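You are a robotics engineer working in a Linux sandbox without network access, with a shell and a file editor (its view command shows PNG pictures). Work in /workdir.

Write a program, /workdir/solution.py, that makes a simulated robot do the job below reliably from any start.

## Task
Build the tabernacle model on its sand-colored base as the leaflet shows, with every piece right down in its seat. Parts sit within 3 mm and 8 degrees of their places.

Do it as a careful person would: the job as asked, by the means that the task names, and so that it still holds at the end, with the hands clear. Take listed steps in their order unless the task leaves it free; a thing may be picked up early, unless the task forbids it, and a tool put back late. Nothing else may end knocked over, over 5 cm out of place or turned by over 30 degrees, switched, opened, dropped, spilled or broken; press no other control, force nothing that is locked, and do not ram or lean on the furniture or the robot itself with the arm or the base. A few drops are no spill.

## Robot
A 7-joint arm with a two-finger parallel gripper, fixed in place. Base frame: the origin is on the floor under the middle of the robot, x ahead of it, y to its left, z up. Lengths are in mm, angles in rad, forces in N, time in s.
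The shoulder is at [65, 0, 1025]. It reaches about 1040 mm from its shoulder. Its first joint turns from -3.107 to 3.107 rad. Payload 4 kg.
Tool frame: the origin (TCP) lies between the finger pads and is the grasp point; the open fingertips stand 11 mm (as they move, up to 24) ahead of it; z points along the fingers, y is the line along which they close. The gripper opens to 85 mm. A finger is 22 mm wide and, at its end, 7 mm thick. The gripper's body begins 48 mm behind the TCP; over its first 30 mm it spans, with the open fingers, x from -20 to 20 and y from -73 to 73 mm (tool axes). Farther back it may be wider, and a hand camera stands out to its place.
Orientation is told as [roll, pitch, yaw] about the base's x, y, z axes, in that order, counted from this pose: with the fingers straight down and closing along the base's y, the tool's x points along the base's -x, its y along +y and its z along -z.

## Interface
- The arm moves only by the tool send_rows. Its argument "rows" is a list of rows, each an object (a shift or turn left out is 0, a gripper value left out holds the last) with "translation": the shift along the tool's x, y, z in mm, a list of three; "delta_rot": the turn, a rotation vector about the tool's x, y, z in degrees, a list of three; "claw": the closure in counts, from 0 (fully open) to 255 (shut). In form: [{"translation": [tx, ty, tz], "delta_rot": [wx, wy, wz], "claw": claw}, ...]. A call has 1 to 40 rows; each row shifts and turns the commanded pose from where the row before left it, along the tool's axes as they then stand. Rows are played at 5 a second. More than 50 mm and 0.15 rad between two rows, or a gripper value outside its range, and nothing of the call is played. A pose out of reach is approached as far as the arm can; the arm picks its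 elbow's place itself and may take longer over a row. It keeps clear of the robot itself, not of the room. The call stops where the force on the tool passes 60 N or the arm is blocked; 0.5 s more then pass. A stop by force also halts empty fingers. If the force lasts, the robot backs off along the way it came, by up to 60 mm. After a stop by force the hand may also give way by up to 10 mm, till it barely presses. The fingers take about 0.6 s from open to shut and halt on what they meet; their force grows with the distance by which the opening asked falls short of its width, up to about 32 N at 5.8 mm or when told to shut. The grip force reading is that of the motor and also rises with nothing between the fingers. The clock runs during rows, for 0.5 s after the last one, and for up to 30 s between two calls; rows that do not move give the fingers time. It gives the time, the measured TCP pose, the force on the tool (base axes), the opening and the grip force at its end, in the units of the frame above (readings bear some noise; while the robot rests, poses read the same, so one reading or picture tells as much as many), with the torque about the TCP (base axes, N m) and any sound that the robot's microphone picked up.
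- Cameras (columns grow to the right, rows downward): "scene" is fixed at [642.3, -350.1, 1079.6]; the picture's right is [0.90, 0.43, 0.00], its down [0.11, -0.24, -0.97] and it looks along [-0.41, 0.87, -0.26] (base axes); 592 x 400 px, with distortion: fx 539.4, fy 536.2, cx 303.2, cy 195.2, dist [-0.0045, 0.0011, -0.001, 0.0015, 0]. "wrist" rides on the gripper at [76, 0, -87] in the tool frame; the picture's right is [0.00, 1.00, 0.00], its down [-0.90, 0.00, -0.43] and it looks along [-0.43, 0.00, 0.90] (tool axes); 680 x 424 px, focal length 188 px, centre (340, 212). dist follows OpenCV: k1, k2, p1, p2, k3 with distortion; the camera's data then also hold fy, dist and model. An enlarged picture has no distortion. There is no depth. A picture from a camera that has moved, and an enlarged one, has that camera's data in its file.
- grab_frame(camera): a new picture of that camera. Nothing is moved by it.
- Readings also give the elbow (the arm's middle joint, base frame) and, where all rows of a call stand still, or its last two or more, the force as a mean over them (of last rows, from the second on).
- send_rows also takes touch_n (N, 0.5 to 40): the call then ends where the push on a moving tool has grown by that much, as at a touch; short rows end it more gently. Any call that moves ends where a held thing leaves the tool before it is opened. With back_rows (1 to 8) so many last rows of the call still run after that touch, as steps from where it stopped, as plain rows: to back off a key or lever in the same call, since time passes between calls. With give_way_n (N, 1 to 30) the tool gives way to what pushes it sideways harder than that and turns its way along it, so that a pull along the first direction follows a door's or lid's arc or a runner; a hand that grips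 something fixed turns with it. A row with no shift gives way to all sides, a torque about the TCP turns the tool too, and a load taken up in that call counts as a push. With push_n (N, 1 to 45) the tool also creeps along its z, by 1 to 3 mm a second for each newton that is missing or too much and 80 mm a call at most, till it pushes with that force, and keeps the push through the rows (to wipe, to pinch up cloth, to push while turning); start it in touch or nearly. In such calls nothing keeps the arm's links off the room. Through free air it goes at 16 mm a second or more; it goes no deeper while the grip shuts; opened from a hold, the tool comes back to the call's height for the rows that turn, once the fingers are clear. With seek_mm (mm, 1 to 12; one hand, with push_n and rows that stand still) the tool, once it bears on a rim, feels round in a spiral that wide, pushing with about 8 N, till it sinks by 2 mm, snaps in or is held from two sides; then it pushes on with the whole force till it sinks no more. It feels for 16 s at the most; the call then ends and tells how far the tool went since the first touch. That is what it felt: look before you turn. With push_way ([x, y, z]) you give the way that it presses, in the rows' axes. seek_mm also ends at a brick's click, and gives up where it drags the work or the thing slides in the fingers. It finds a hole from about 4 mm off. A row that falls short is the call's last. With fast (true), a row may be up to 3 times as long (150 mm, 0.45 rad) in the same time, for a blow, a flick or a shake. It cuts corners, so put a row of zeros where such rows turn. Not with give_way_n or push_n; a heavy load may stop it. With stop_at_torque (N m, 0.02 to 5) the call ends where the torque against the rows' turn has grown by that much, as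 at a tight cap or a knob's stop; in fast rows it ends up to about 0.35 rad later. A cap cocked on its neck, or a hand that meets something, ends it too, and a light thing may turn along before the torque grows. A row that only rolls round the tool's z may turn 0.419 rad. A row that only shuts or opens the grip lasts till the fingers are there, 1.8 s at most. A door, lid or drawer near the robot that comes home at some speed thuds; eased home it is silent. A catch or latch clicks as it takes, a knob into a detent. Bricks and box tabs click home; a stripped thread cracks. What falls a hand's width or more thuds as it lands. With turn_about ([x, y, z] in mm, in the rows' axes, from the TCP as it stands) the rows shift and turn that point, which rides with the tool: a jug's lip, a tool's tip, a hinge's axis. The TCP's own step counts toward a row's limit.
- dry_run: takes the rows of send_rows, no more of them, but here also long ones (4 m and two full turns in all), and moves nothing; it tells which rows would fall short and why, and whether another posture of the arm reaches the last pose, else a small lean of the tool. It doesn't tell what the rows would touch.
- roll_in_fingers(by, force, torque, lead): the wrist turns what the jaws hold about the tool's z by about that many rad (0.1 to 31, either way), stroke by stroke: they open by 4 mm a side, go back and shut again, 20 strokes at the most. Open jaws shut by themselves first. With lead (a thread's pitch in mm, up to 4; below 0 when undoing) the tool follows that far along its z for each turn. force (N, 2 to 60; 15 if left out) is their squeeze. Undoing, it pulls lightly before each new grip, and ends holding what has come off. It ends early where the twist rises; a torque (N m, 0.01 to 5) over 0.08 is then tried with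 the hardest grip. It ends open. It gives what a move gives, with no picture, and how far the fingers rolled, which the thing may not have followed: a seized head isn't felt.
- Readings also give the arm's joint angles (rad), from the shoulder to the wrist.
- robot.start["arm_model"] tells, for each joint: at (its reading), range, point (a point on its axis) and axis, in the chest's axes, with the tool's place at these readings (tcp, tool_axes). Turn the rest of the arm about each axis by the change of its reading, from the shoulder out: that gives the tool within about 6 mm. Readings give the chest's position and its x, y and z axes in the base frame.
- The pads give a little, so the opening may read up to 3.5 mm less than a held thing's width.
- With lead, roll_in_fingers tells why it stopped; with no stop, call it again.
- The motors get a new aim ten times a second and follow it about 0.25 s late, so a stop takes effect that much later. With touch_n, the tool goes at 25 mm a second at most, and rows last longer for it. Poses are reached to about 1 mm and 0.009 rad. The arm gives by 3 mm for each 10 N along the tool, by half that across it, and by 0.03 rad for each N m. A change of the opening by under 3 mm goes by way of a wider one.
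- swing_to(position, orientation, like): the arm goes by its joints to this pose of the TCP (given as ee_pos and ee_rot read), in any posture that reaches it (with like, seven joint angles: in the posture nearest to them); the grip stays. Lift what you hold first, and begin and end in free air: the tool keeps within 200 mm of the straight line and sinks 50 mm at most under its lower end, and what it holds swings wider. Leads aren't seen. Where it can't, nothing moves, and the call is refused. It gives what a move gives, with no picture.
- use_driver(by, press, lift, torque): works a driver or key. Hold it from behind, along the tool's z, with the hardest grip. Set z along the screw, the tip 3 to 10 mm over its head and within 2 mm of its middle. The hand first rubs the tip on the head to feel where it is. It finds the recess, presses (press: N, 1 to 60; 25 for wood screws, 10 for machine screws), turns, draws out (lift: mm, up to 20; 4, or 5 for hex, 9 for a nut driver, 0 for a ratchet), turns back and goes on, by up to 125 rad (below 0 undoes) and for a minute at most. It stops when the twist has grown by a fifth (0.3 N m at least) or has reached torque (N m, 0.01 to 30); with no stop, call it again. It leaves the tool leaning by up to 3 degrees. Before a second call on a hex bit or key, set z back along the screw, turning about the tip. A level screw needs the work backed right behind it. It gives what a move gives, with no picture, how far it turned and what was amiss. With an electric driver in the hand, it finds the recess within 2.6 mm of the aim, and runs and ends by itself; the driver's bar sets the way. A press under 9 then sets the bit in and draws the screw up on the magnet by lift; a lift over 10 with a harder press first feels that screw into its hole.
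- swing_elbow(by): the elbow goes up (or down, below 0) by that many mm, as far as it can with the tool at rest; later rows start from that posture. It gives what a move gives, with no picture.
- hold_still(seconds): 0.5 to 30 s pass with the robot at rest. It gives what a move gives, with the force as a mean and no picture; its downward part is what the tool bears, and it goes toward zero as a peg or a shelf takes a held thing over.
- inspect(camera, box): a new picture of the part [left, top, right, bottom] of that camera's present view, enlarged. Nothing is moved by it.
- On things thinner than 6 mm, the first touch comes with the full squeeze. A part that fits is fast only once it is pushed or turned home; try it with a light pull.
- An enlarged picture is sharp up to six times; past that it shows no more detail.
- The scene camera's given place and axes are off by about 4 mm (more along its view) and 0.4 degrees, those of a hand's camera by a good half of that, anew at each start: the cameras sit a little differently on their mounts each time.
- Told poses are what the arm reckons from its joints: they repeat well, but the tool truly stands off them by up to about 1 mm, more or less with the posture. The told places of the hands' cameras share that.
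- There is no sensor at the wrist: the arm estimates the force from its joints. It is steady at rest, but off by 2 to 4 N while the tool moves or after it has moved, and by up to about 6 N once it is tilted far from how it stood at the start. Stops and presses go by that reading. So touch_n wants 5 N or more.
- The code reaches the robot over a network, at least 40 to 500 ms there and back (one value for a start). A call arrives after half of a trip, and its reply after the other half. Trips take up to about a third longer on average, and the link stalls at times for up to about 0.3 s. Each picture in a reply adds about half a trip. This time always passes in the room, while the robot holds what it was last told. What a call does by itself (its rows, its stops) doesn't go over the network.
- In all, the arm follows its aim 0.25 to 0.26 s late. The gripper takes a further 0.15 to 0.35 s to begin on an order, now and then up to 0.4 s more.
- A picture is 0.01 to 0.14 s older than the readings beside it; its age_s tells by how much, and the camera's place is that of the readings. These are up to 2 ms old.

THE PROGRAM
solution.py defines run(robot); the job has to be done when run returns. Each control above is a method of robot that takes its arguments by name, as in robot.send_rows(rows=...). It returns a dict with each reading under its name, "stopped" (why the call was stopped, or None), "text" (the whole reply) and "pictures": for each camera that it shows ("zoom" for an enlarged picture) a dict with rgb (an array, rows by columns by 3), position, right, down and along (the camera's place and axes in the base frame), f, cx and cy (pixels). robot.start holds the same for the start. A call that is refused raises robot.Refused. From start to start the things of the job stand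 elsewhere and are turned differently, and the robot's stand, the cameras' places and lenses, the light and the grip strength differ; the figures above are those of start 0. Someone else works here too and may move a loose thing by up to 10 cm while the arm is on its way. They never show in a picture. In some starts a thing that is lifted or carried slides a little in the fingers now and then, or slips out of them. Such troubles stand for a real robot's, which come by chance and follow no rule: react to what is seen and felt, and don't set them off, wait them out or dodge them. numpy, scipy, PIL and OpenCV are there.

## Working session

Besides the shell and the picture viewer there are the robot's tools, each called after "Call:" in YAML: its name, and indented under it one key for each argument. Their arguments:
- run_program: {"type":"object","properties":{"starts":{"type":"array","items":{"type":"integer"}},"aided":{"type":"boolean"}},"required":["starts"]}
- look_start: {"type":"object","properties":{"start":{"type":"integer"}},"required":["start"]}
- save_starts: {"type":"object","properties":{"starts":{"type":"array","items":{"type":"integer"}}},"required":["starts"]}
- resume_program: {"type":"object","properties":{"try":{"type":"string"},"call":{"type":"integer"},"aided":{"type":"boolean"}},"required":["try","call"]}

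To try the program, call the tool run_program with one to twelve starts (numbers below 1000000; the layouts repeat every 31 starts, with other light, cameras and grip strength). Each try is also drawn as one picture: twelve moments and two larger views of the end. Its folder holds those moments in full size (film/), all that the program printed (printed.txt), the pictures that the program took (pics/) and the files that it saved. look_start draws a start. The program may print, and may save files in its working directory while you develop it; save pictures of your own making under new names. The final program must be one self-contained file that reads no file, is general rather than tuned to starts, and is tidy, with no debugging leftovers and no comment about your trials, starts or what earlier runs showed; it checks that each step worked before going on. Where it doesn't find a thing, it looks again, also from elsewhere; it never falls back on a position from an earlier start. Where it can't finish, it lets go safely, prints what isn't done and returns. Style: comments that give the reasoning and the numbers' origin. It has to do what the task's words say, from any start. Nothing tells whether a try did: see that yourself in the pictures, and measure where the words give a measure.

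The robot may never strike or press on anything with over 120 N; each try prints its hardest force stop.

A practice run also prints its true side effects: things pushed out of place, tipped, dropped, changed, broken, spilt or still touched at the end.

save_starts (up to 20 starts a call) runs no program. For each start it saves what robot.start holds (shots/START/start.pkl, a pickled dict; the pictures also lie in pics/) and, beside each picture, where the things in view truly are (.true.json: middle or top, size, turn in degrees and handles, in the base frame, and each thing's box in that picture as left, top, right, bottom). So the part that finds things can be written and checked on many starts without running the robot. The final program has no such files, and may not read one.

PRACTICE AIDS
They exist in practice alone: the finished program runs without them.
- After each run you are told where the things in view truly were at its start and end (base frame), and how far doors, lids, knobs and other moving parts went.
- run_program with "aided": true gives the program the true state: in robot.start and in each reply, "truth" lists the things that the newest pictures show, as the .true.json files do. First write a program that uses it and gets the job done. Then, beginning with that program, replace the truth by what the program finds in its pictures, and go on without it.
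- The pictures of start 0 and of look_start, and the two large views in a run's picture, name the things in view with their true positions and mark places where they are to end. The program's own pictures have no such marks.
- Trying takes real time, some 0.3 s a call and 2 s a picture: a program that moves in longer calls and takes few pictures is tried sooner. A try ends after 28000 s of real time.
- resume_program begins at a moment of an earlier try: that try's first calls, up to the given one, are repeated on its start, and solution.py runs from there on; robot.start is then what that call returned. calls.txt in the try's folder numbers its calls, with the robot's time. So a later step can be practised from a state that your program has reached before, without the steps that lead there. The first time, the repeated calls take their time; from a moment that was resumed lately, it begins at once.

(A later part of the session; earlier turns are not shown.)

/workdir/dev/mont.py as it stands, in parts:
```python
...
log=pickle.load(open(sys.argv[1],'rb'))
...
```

View /tmp/m.png

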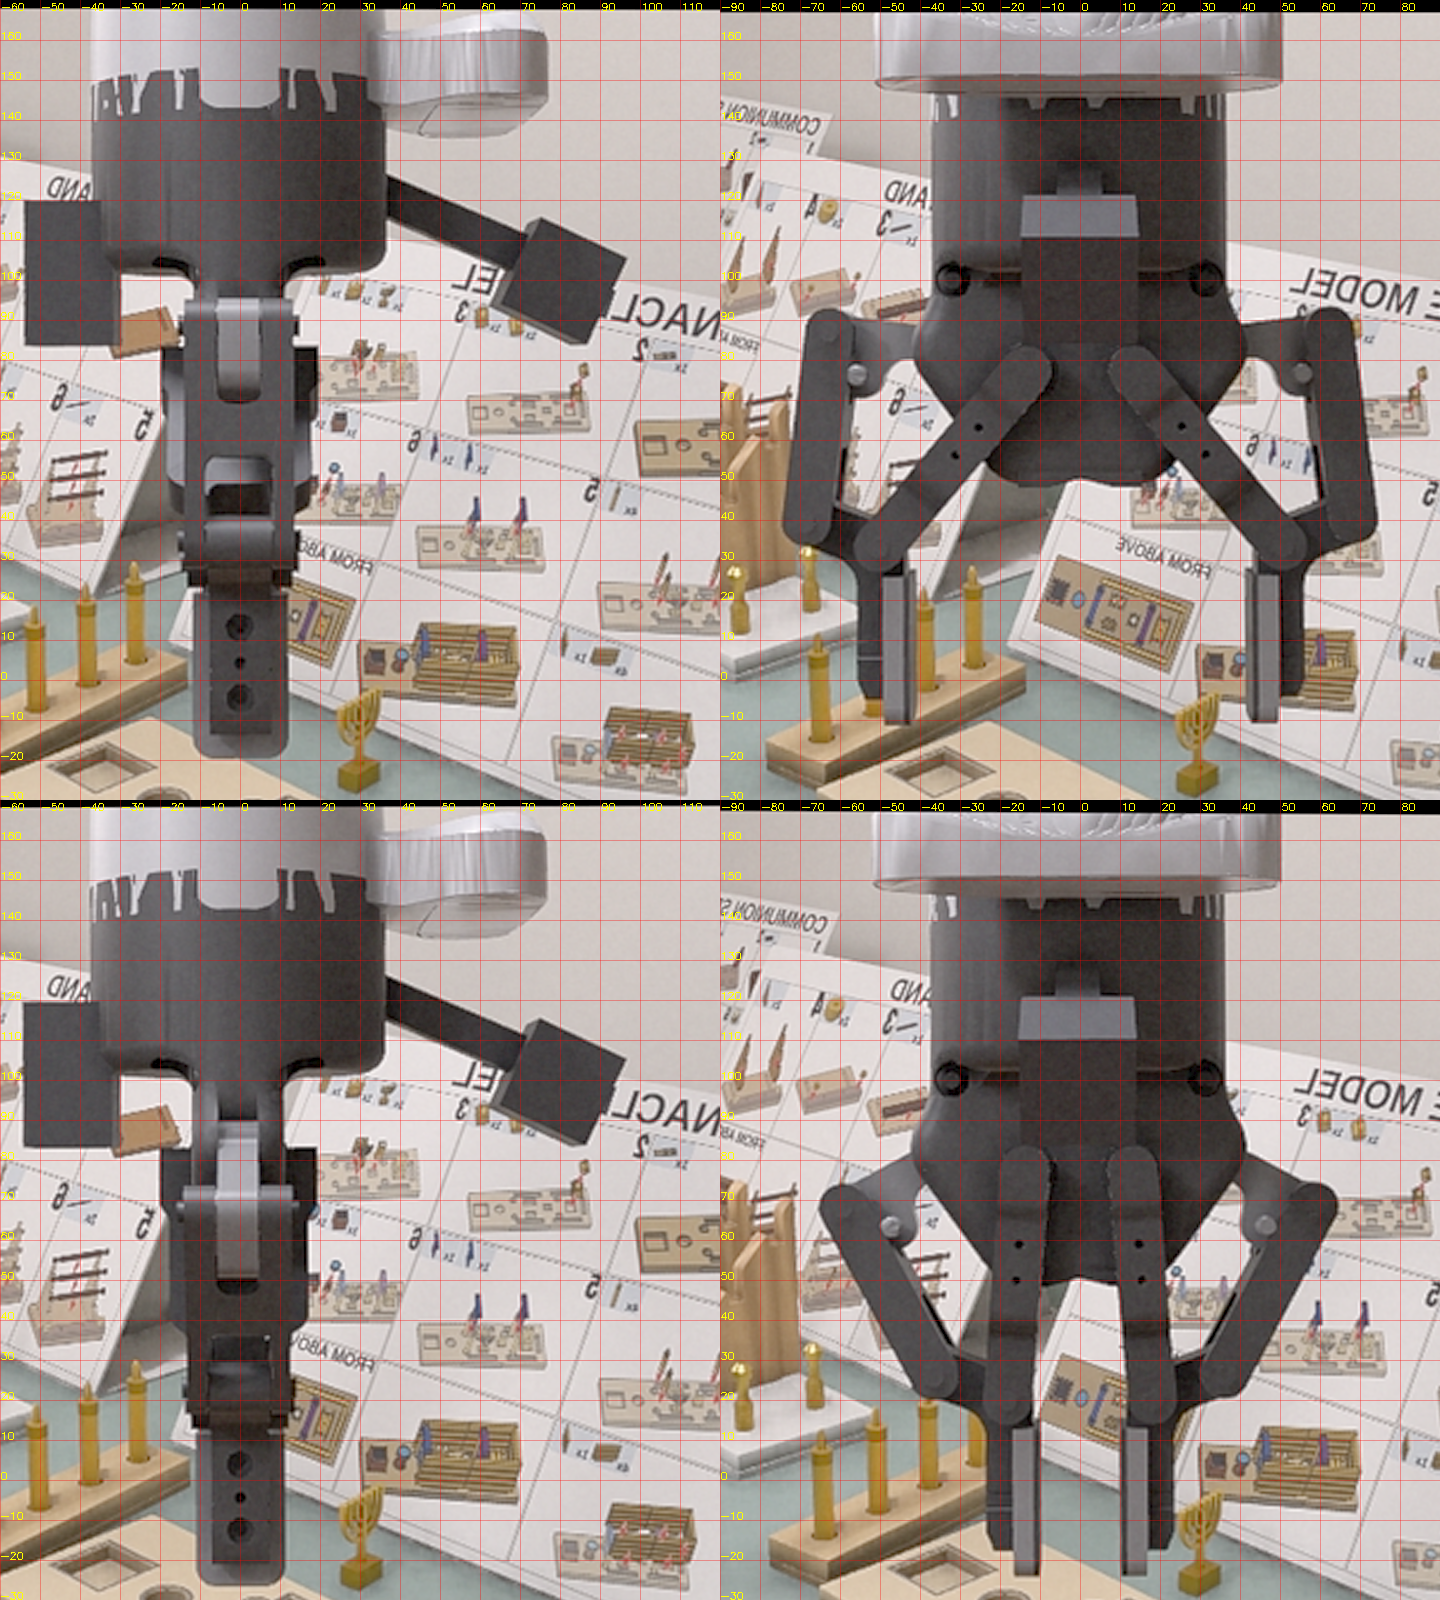

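View /workdir/runs/008_start0/film.png

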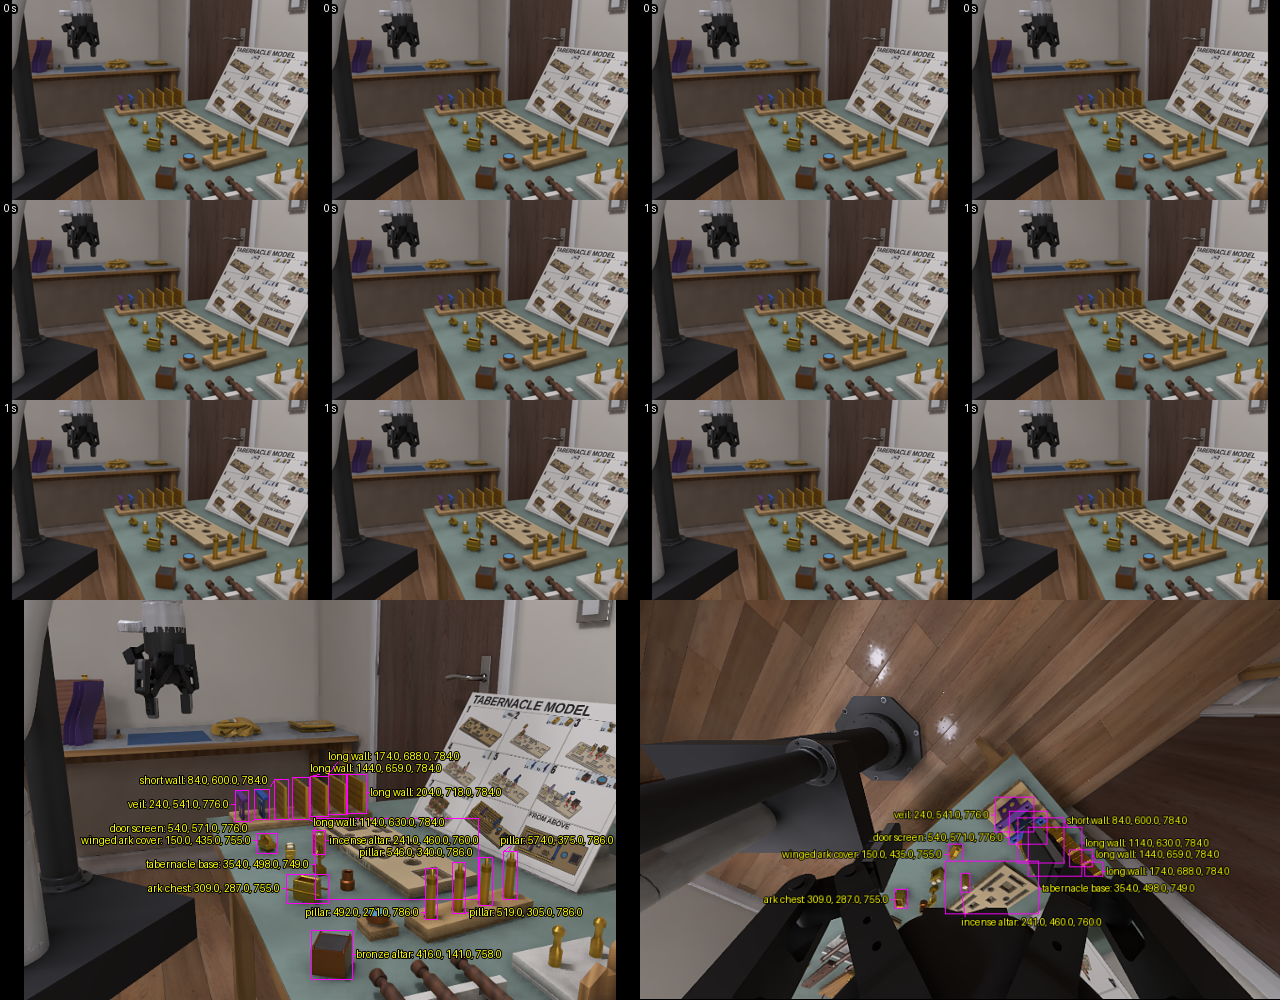

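```bash
cd /workdir; ls; ls dev runs shots; cat dev/lib0.py; cat dev/geo.py; cat dev/mont.py; cat solution.py | tail -60
```

```text
dev
pics
runs
shots
solution.py
start0
dev:
geo.py
lib0.py
mont.py

runs:
002_start1
003_start2
004_start2
005_start2
006_start2
007_start2
008_start0
008_start14
008_start17
008_start2
008_start4
008_start5
008_start7
008_start9

shots:
0
1
10
11
12
13
14
15
16
17
18
19
2
3
4
5
6
7
8
9
import numpy as np, time, pickle, cv2
from scipy.spatial.transform import Rotation as Rot
R0 = np.diag([-1., 1., -1.])
def rot_of(rpy): return Rot.from_euler('xyz', rpy).as_matrix() @ R0
def down(yaw): return rot_of([0, 0, yaw])
CAM = np.array([76., 0, -87.])
class Arm:
    def __init__(s, robot):
        s.r = robot; s.last = robot.start; s.n = 0; s.log = []; s.cp = s.p; s.cR = s.R
    @property
    def p(s): return np.array(s.last['ee_pos'], float)
    @property
    def R(s): return rot_of(s.last['ee_rot'])
    def rows(s, p0, Ra, p1, Rb, step=45., astep=0.14):
        rv = Rot.from_matrix(Ra.T @ Rb).as_rotvec()
        n = max(1, int(np.ceil(max(np.linalg.norm(p1-p0)/step, np.linalg.norm(rv)/astep))))
        out = []
        for i in range(n):
            Ri = Ra @ Rot.from_rotvec(rv*i/n).as_matrix()
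            out.append(dict(translation=(Ri.T @ (p1-p0)/n).tolist(), delta_rot=np.degrees(rv/n).tolist()))
        return out
    def go(s, p, R=None, claw=None, step=45., settle=3, **kw):
        R = s.cR if R is None else R
        rows = s.rows(s.p, s.R, np.array(p, float), R, step)
        rows += [{} for _ in range(settle)]
        if claw is not None: rows[0]['claw'] = claw
        t=time.time()
        s.last = s.r.send_rows(rows=rows, **kw)
        s.cp, s.cR = (np.array(p, float), R) if not s.last['stopped'] else (s.p, s.R)
        print('go', np.round(p,1), '->', s.last['ee_pos'], s.last['ee_rot'], s.last['stopped'], list(s.last.get('pictures',{})), 'F', s.last['force'], 'w', s.last['gripper_width'], 'cmdrot', np.round(Rot.from_matrix(R@R0).as_euler('xyz'),3))
        if np.linalg.norm(s.p-p)>12 and not kw: raise RuntimeError('short')
        return s.last
    def pix(s, P):
        R = s.R; c = s.p + R @ CAM
        d = R.T @ (np.array(P) - c)
        r, dn, al = np.array([0,1.,0]), np.array([-0.9028,0,-0.43]), np.array([-0.43,0,0.9028])
        return np.array([340+187.8*(d@r)/(d@al), 212+187.8*(d@dn)/(d@al)]), d@al
    def zoom(s, P, k, tag=''):
        uv, _ = s.pix(P)
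        w, h = 340/k, 212/k
        u = np.clip(uv[0], w, 680-w); v = np.clip(uv[1], h, 424-h)
        t=time.time()
        r = s.r.inspect(camera='wrist', box=[int(u-w), int(v-h), int(u+w), int(v+h)])
        z = r['pictures']['zoom']
        print('zoom', tag, z['f'], 'rt %.1f'%(time.time()-t), len(r.get('truth',[])))
        s.log.append(dict(tag=tag, pic=z, p=s.p, R=s.R, truth=r.get('truth'), w=s.last['gripper_width']))
        return z
    def save(s): pickle.dump(s.log, open('log.pkl','wb'))
def tip(w): return 11 + np.sqrt(57.15**2 - (37.6-(85-w)/2)**2) - 43.0
def claw(w): return float(np.clip(255*(1-w/85), 0, 255))
def scene_zoom(a, P, k, tag):
    c = a.r.start['pictures']['scene']; d = np.array(P)-c['position']; z = d@c['along']
    u, v = c['cx']+c['f']*(d@c['right'])/z, c['cy']+c['fy']*(d@c['down'])/z
    w, h = 296/k, 200/k
    u = np.clip(u, w, 592-w); v = np.clip(v, h, 400-h)
    r = a.r.inspect(camera='scene', box=[int(u-w), int(v-h), int(u+w), int(v+h)])
    a.log.append(dict(tag=tag, pic=r['pictures']['zoom'], p=a.p, R=a.R, truth=r.get('truth'), w=a.last['gripper_width']))
import numpy as np, cv2, pickle
def proj(pic, P):
    d = np.asarray(P, float) - pic['position']
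    z = d @ pic['along']
    return np.stack([pic['cx'] + pic['f']*(d@pic['right'])/z, pic['cy'] + pic.get('fy',pic['f'])*(d@pic['down'])/z], -1)
def ray(pic, uv):
    uv = np.asarray(uv, float)
    return pic['along'] + (uv[...,0:1]-pic['cx'])/pic['f']*pic['right'] + (uv[...,1:2]-pic['cy'])/pic.get('fy',pic['f'])*pic['down']
def onz(pic, uv, z):
    r = ray(pic, uv); return pic['position'] + r*((z-pic['position'][2])/r[...,2:3])
def rectify(pic, O, ex, ey, xr, yr, s):
    xs = np.arange(xr[0], xr[1], 1/s); ys = np.arange(yr[1], yr[0], -1/s)
    X, Y = np.meshgrid(xs, ys)
    uv = proj(pic, np.array(O) + X[...,None]*ex + Y[...,None]*ey).astype(np.float32)
    return cv2.remap(np.ascontiguousarray(pic['rgb']), uv[...,0], uv[...,1], cv2.INTER_CUBIC)
def grid(im, xr, yr, s, step=10, col=(255,0,0)):
    im = im.copy()
    for x in np.arange(np.ceil(xr[0]/step)*step, xr[1], step):
        u = int(round((x-xr[0])*s)); ov=im.copy(); cv2.line(ov,(u,0),(u,im.shape[0]),col,1); im=cv2.addWeighted(ov,.35,im,.65,0); cv2.putText(im,'%g'%x,(u+1,10),0,.35,(255,255,0),1)
    for y in np.arange(np.ceil(yr[0]/step)*step, yr[1], step):
        v = int(round((yr[1]-y)*s)); ov=im.copy(); cv2.line(ov,(0,v),(im.shape[1],v),col,1); im=cv2.addWeighted(ov,.35,im,.65,0); cv2.putText(im,'%g'%y,(0,v-1),0,.35,(255,255,0),1)
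    return im
def save(im, f='/tmp/m.png'): cv2.imwrite(f, im[...,::-1])
import sys, pickle, numpy as np
from PIL import Image, ImageDraw
log=pickle.load(open(sys.argv[1],'rb'))
idx=eval(sys.argv[2]) if len(sys.argv)>2 else range(len(log))
idx=list(idx)
nc=int(sys.argv[3]) if len(sys.argv)>3 else 3
nr=(len(idx)+nc-1)//nc
W=Image.new('RGB',(680*nc,424*nr))
for j,i in enumerate(idx):
    im=Image.fromarray(np.asarray(log[i]['pic']['rgb']).astype(np.uint8))
    ImageDraw.Draw(im).text((4,4),f"{i} {log[i]['tag']}",fill=(255,255,0))
    W.paste(im,(680*(j%nc),424*(j//nc)))
W.save('/tmp/m.png')
        R = s.R; c = s.p + R @ CAM
        d = R.T @ (np.array(P) - c)
        r, dn, al = np.array([0,1.,0]), np.array([-0.9028,0,-0.43]), np.array([-0.43,0,0.9028])
        return np.array([340+187.8*(d@r)/(d@al), 212+187.8*(d@dn)/(d@al)]), d@al
    def zoom(s, P, k, tag=''):
        uv, _ = s.pix(P)
        w, h = 340/k, 212/k
        u = np.clip(uv[0], w, 680-w); v = np.clip(uv[1], h, 424-h)
        t=time.time()
        r = s.r.inspect(camera='wrist', box=[int(u-w), int(v-h), int(u+w), int(v+h)])
        z = r['pictures']['zoom']
        print('zoom', tag, z['f'], 'rt %.1f'%(time.time()-t), len(r.get('truth',[])))
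        s.log.append(dict(tag=tag, pic=z, p=s.p, R=s.R, truth=r.get('truth'), w=s.last['gripper_width']))
        return z
    def save(s): pickle.dump(s.log, open('log.pkl','wb'))
def tip(w): return 11 + np.sqrt(57.15**2 - (37.6-(85-w)/2)**2) - 43.0
def claw(w): return float(np.clip(255*(1-w/85), 0, 255))
def scene_zoom(a, P, k, tag):
    c = a.r.start['pictures']['scene']; d = np.array(P)-c['position']; z = d@c['along']
    u, v = c['cx']+c['f']*(d@c['right'])/z, c['cy']+c['fy']*(d@c['down'])/z
    w, h = 296/k, 200/k
    u = np.clip(u, w, 592-w); v = np.clip(v, h, 400-h)
    r = a.r.inspect(camera='scene', box=[int(u-w), int(v-h), int(u+w), int(v+h)])
    a.log.append(dict(tag=tag, pic=r['pictures']['zoom'], p=a.p, R=a.R, truth=r.get('truth'), w=a.last['gripper_width']))
def run(robot):
    a = Arm(robot)
    b = [t for t in robot.start['truth'] if t['name']=='tabernacle base'][0]
    B = np.array(b['centre'])+[0,0,9]; by = np.radians(b['yaw'])
    ex = np.array([np.cos(by), np.sin(by), 0]); ey = np.array([-np.sin(by), np.cos(by), 0]); ez=np.array([0,0,1.])
    def cam(X,Y,h,psi,tilt=0):
        R = Rot.from_rotvec(ex*np.radians(tilt)).as_matrix() @ down(by+np.radians(psi)); c = B+ex*X+ey*Y+ez*h
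        a.go(c-R@CAM, R, settle=4)
        return c
    p=a.p; az=np.arctan2(p[1],p[0]-60)
    a.go([60+440*np.cos(az),440*np.sin(az),1100], down(by))
    a.zoom(B,1,'first')
    cam(-40,-40,240,0); a.zoom(B,2,'cal0')
    cam(0,-60,380,-90); a.zoom(B,1,'wide'); a.zoom(B,3,'cal1')
    for X,Y in ((-190,-170),(0,-170),(190,-170),(-270,20),(270,20),(0,110)):
        a.zoom(B+ex*X+ey*Y,3.5,'tile')
    cam(40,-40,240,-180); a.zoom(B,2,'cal2')
    cam(0,-20,200,-90); a.zoom(B,1.6,'cal3')
    a.zoom(a.p+a.R[:,2]*15,2,'open')
    cam(0,-90,220,-90,25); a.zoom(B,2,'cal4')
    a.go(a.cp,a.cR,claw=claw(30),settle=6); a.zoom(a.p+a.R[:,2]*15,2,'w30')
    cam(0,-20,200,-90)
    a.go(a.cp,a.cR,claw=claw(8),settle=6); a.zoom(a.p+a.R[:,2]*15,2,'w8')
    a.save()
    C = robot.start['pictures']['scene']['position']
    if abs(C[0]+593)<2:
        S = np.array([-130,487,1127.])
        d = (S-C)/np.linalg.norm(S-C); side = np.cross([0,0,1],d); side/=np.linalg.norm(side)
        def show(tilt,yaw): return Rot.from_rotvec(side*np.radians(tilt)).as_matrix() @ down(np.radians(yaw)+np.arctan2(d[1],d[0]))
        a.go([100,480,1000],down(-1.5))
        for w in (85, 20):
            for yaw in (-90,0):
                Rs = show(15,yaw)
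                a.go(S+Rs[:,2]*75, Rs, claw=claw(w), settle=5)
                scene_zoom(a, S, 1.5, f'grip {w} {yaw}')
        a.save()
```

View /workdir/start0/pics/000_scene.png

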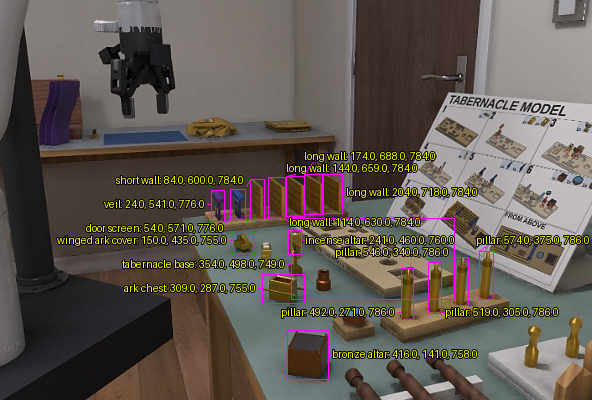

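View /workdir/start0/pics/000_wrist.png

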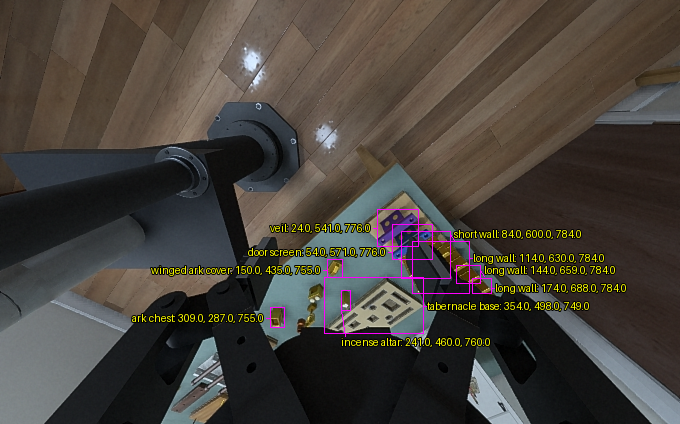

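```bash
cd /workdir; python3 dev/mont.py runs/008_start5/log.pkl "range(0,16)" 3; python3 -c "
import pickle
l=pickle.load(open('runs/008_start5/log.pkl','rb'))
for i,e in enumerate(l): print(i,e['tag'],e['pic']['f'],e['pic']['cx'],e['pic']['cy'],e['p'], e['pic'].keys())
for t in l[0]['truth']: print(t)
"
```

```text
0 first 187.8 340.0 212.0 [  76.1  439.9 1099.8] dict_keys(['position', 'right', 'down', 'along', 'f', 'cx', 'cy', 'age_s', 'rgb'])
1 cal0 375.5 274.0 322.0 [439.  288.4 910.5] dict_keys(['position', 'right', 'down', 'along', 'f', 'cx', 'cy', 'age_s', 'rgb'])
2 wide 187.8 340.0 212.0 [ 343.9  251.6 1051.2] dict_keys(['position', 'right', 'down', 'along', 'f', 'cx', 'cy', 'age_s', 'rgb'])
3 cal1 560.6 341.5 600.2 [ 343.9  251.6 1051.2] dict_keys(['position', 'right', 'down', 'along', 'f', 'cx', 'cy', 'age_s', 'rgb'])
4 tile 652.5 661.5 323.2 [ 343.9  251.6 1051.2] dict_keys(['position', 'right', 'down', 'along', 'f', 'cx', 'cy', 'age_s', 'rgb'])
5 tile 657.9 343.5 322.4 [ 343.9  251.6 1051.2] dict_keys(['position', 'right', 'down', 'along', 'f', 'cx', 'cy', 'age_s', 'rgb'])
6 tile 657.9 24.6 322.4 [ 343.9  251.6 1051.2] dict_keys(['position', 'right', 'down', 'along', 'f', 'cx', 'cy', 'age_s', 'rgb'])
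7 tile 657.9 921.7 721.9 [ 343.9  251.6 1051.2] dict_keys(['position', 'right', 'down', 'along', 'f', 'cx', 'cy', 'age_s', 'rgb'])
8 tile 654.7 -230.2 712.4 [ 343.9  251.6 1051.2] dict_keys(['position', 'right', 'down', 'along', 'f', 'cx', 'cy', 'age_s', 'rgb'])
9 tile 654.7 341.7 739.3 [ 343.9  251.6 1051.2] dict_keys(['position', 'right', 'down', 'along', 'f', 'cx', 'cy', 'age_s', 'rgb'])
10 cal2 375.5 406.0 322.0 [390.6 343.4 910.6] dict_keys(['position', 'right', 'down', 'along', 'f', 'cx', 'cy', 'age_s', 'rgb'])
11 cal3 300.4 340.8 339.2 [374.8 278.7 870.5] dict_keys(['position', 'right', 'down', 'along', 'f', 'cx', 'cy', 'age_s', 'rgb'])
12 open 375.5 340.0 138.0 [374.8 278.7 870.5] dict_keys(['position', 'right', 'down', 'along', 'f', 'cx', 'cy', 'age_s', 'rgb'])
13 cal4 375.5 344.0 370.0 [353.7 261.1 867.5] dict_keys(['position', 'right', 'down', 'along', 'f', 'cx', 'cy', 'age_s', 'rgb'])
14 w30 375.5 340.0 138.0 [353.9 261.8 867.1] dict_keys(['position', 'right', 'down', 'along', 'f', 'cx', 'cy', 'age_s', 'rgb'])
15 w8 375.5 340.0 138.0 [373.6 278.4 870.9] dict_keys(['position', 'right', 'down', 'along', 'f', 'cx', 'cy', 'age_s', 'rgb'])
{'name': 'tabernacle base', 'centre': [445.0, 343.0, 749.0], 'size': [330.0, 125.0, 18.0], 'yaw': -48.0, 'tilt': 0, 'foot_top_z': [740.0, 758.0]}
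{'name': 'long wall', 'centre': [240.0, 548.0, 784.0], 'size': [100.0, 7.0, 76.0], 'yaw': -43.0, 'tilt': 0, 'foot_top_z': [746.0, 822.0]}
{'name': 'long wall', 'centre': [269.0, 579.0, 784.0], 'size': [100.0, 7.0, 76.0], 'yaw': -43.0, 'tilt': 0, 'foot_top_z': [746.0, 822.0]}
{'name': 'long wall', 'centre': [298.0, 609.0, 784.0], 'size': [100.0, 7.0, 76.0], 'yaw': -43.0, 'tilt': 0, 'foot_top_z': [746.0, 822.0]}
{'name': 'long wall', 'centre': [326.0, 640.0, 784.0], 'size': [100.0, 7.0, 76.0], 'yaw': -43.0, 'tilt': 0, 'foot_top_z': [746.0, 822.0]}
{'name': 'short wall', 'centre': [211.0, 518.0, 784.0], 'size': [78.0, 7.0, 76.0], 'yaw': -43.0, 'tilt': 0, 'foot_top_z': [746.0, 822.0]}
{'name': 'pillar', 'centre': [569.0, 127.0, 786.0], 'size': [12.0, 12.0, 80.0], 'yaw': -55.0, 'tilt': 0, 'foot_top_z': [746.0, 826.0]}
{'name': 'pillar', 'centre': [605.0, 152.0, 786.0], 'size': [12.0, 12.0, 80.0], 'yaw': -55.0, 'tilt': 0, 'foot_top_z': [746.0, 826.0]}
{'name': 'veil', 'centre': [153.0, 456.0, 776.0], 'size': [74.0, 13.0, 60.0], 'yaw': -43.0, 'tilt': 0, 'foot_top_z': [746.0, 806.0]}
{'name': 'pillar', 'centre': [641.0, 178.0, 786.0], 'size': [12.0, 12.0, 80.0], 'yaw': -55.0, 'tilt': 0, 'foot_top_z': [746.0, 826.0]}
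{'name': 'pillar', 'centre': [677.0, 203.0, 786.0], 'size': [12.0, 12.0, 80.0], 'yaw': -55.0, 'tilt': 0, 'foot_top_z': [746.0, 826.0]}
{'name': 'door screen', 'centre': [182.0, 487.0, 776.0], 'size': [74.0, 13.0, 60.0], 'yaw': -43.0, 'tilt': 0, 'foot_top_z': [746.0, 806.0]}
{'name': 'ark chest', 'centre': [190.0, 319.0, 755.0], 'size': [28.0, 54.0, 31.0], 'yaw': 2.0, 'tilt': 0, 'foot_top_z': [740.0, 771.0]}
{'name': 'winged ark cover', 'centre': [324.0, 281.0, 755.0], 'size': [22.0, 34.0, 30.0], 'yaw': 9.0, 'tilt': 0, 'foot_top_z': [740.0, 770.0]}
{'name': 'incense altar', 'centre': [307.0, 172.0, 760.0], 'size': [16.0, 16.0, 40.0], 'yaw': 152.0, 'tilt': 0, 'foot_top_z': [740.0, 780.0]}
{'name': 'bronze altar', 'centre': [431.0, 145.0, 758.0], 'size': [38.0, 38.0, 36.0], 'yaw': -156.0, 'tilt': 0, 'foot_top_z': [740.0, 776.0]}
```

View /tmp/m.png

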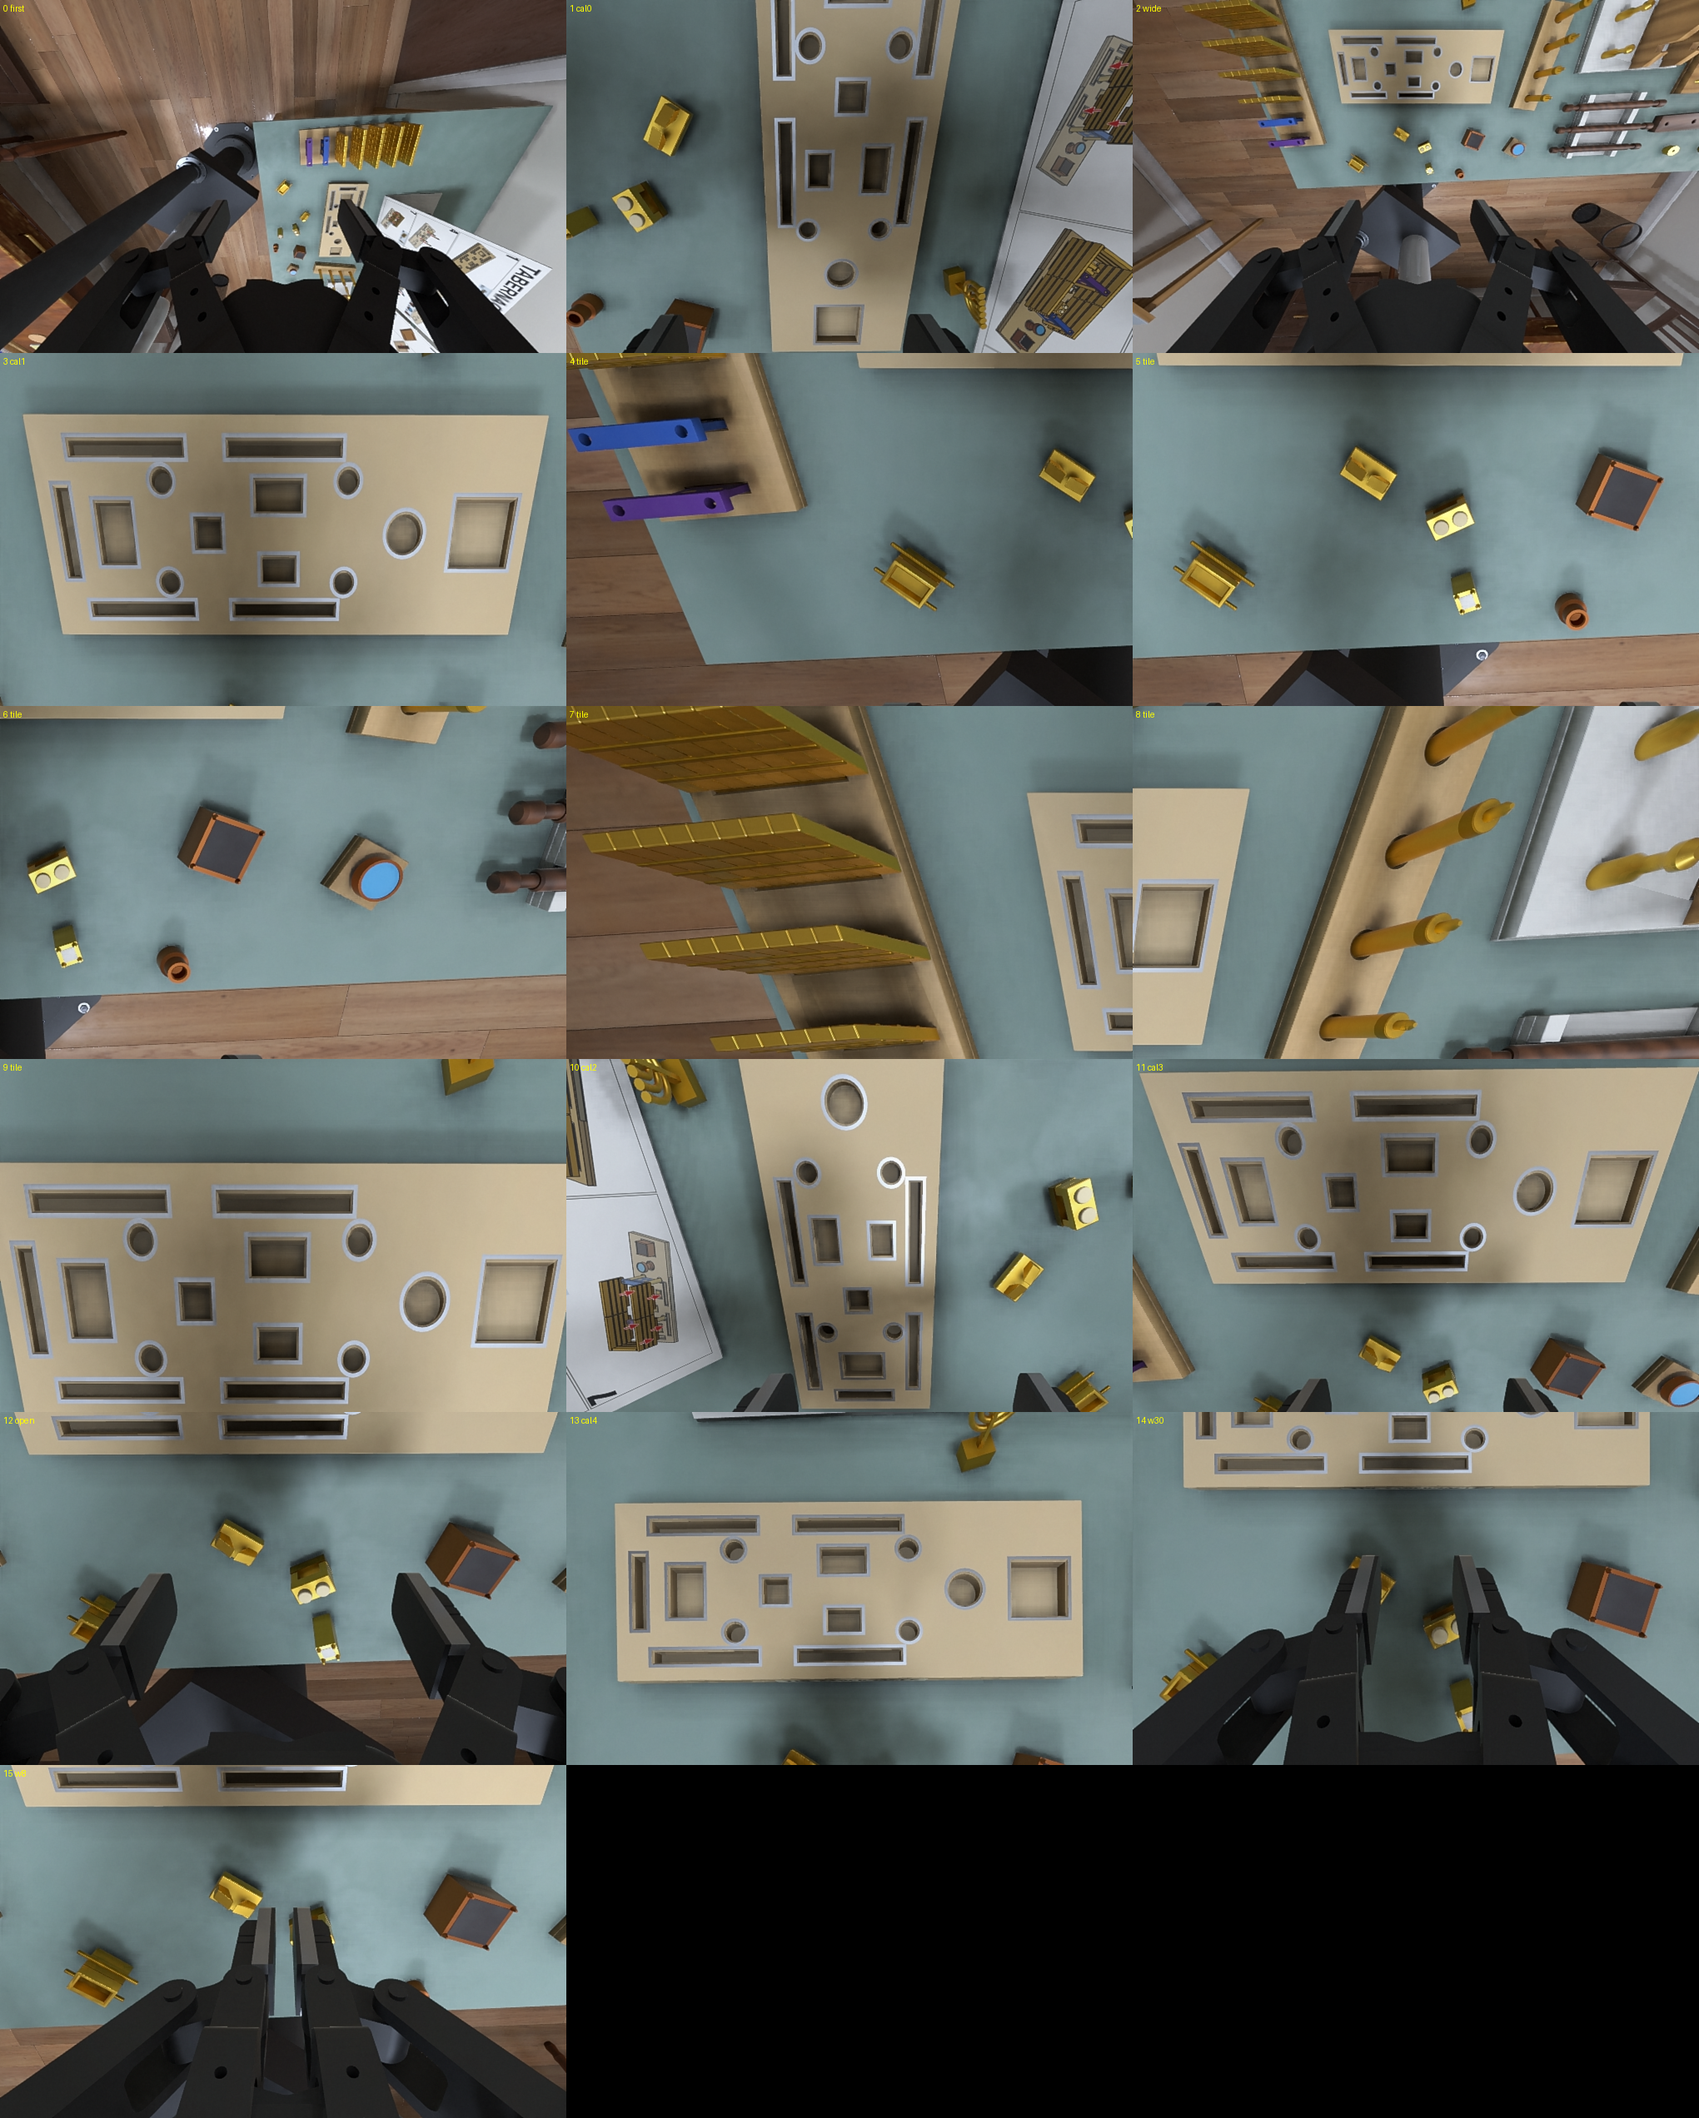

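```bash
cd /workdir; cat > /tmp/a.py <<'E'
import pickle,numpy as np,cv2
rows=[]
for s in (2,7,9,14,17):
    l=pickle.load(open(f'runs/008_start{s}/log.pkl','rb'))
    rows.append(np.hstack([l[i]['pic']['rgb'] for i in (0,3,5)]))
cv2.imwrite('/tmp/m.png',np.vstack(rows)[...,::-1])
E
python3 /tmp/a.py
```

```text
(no output)
```

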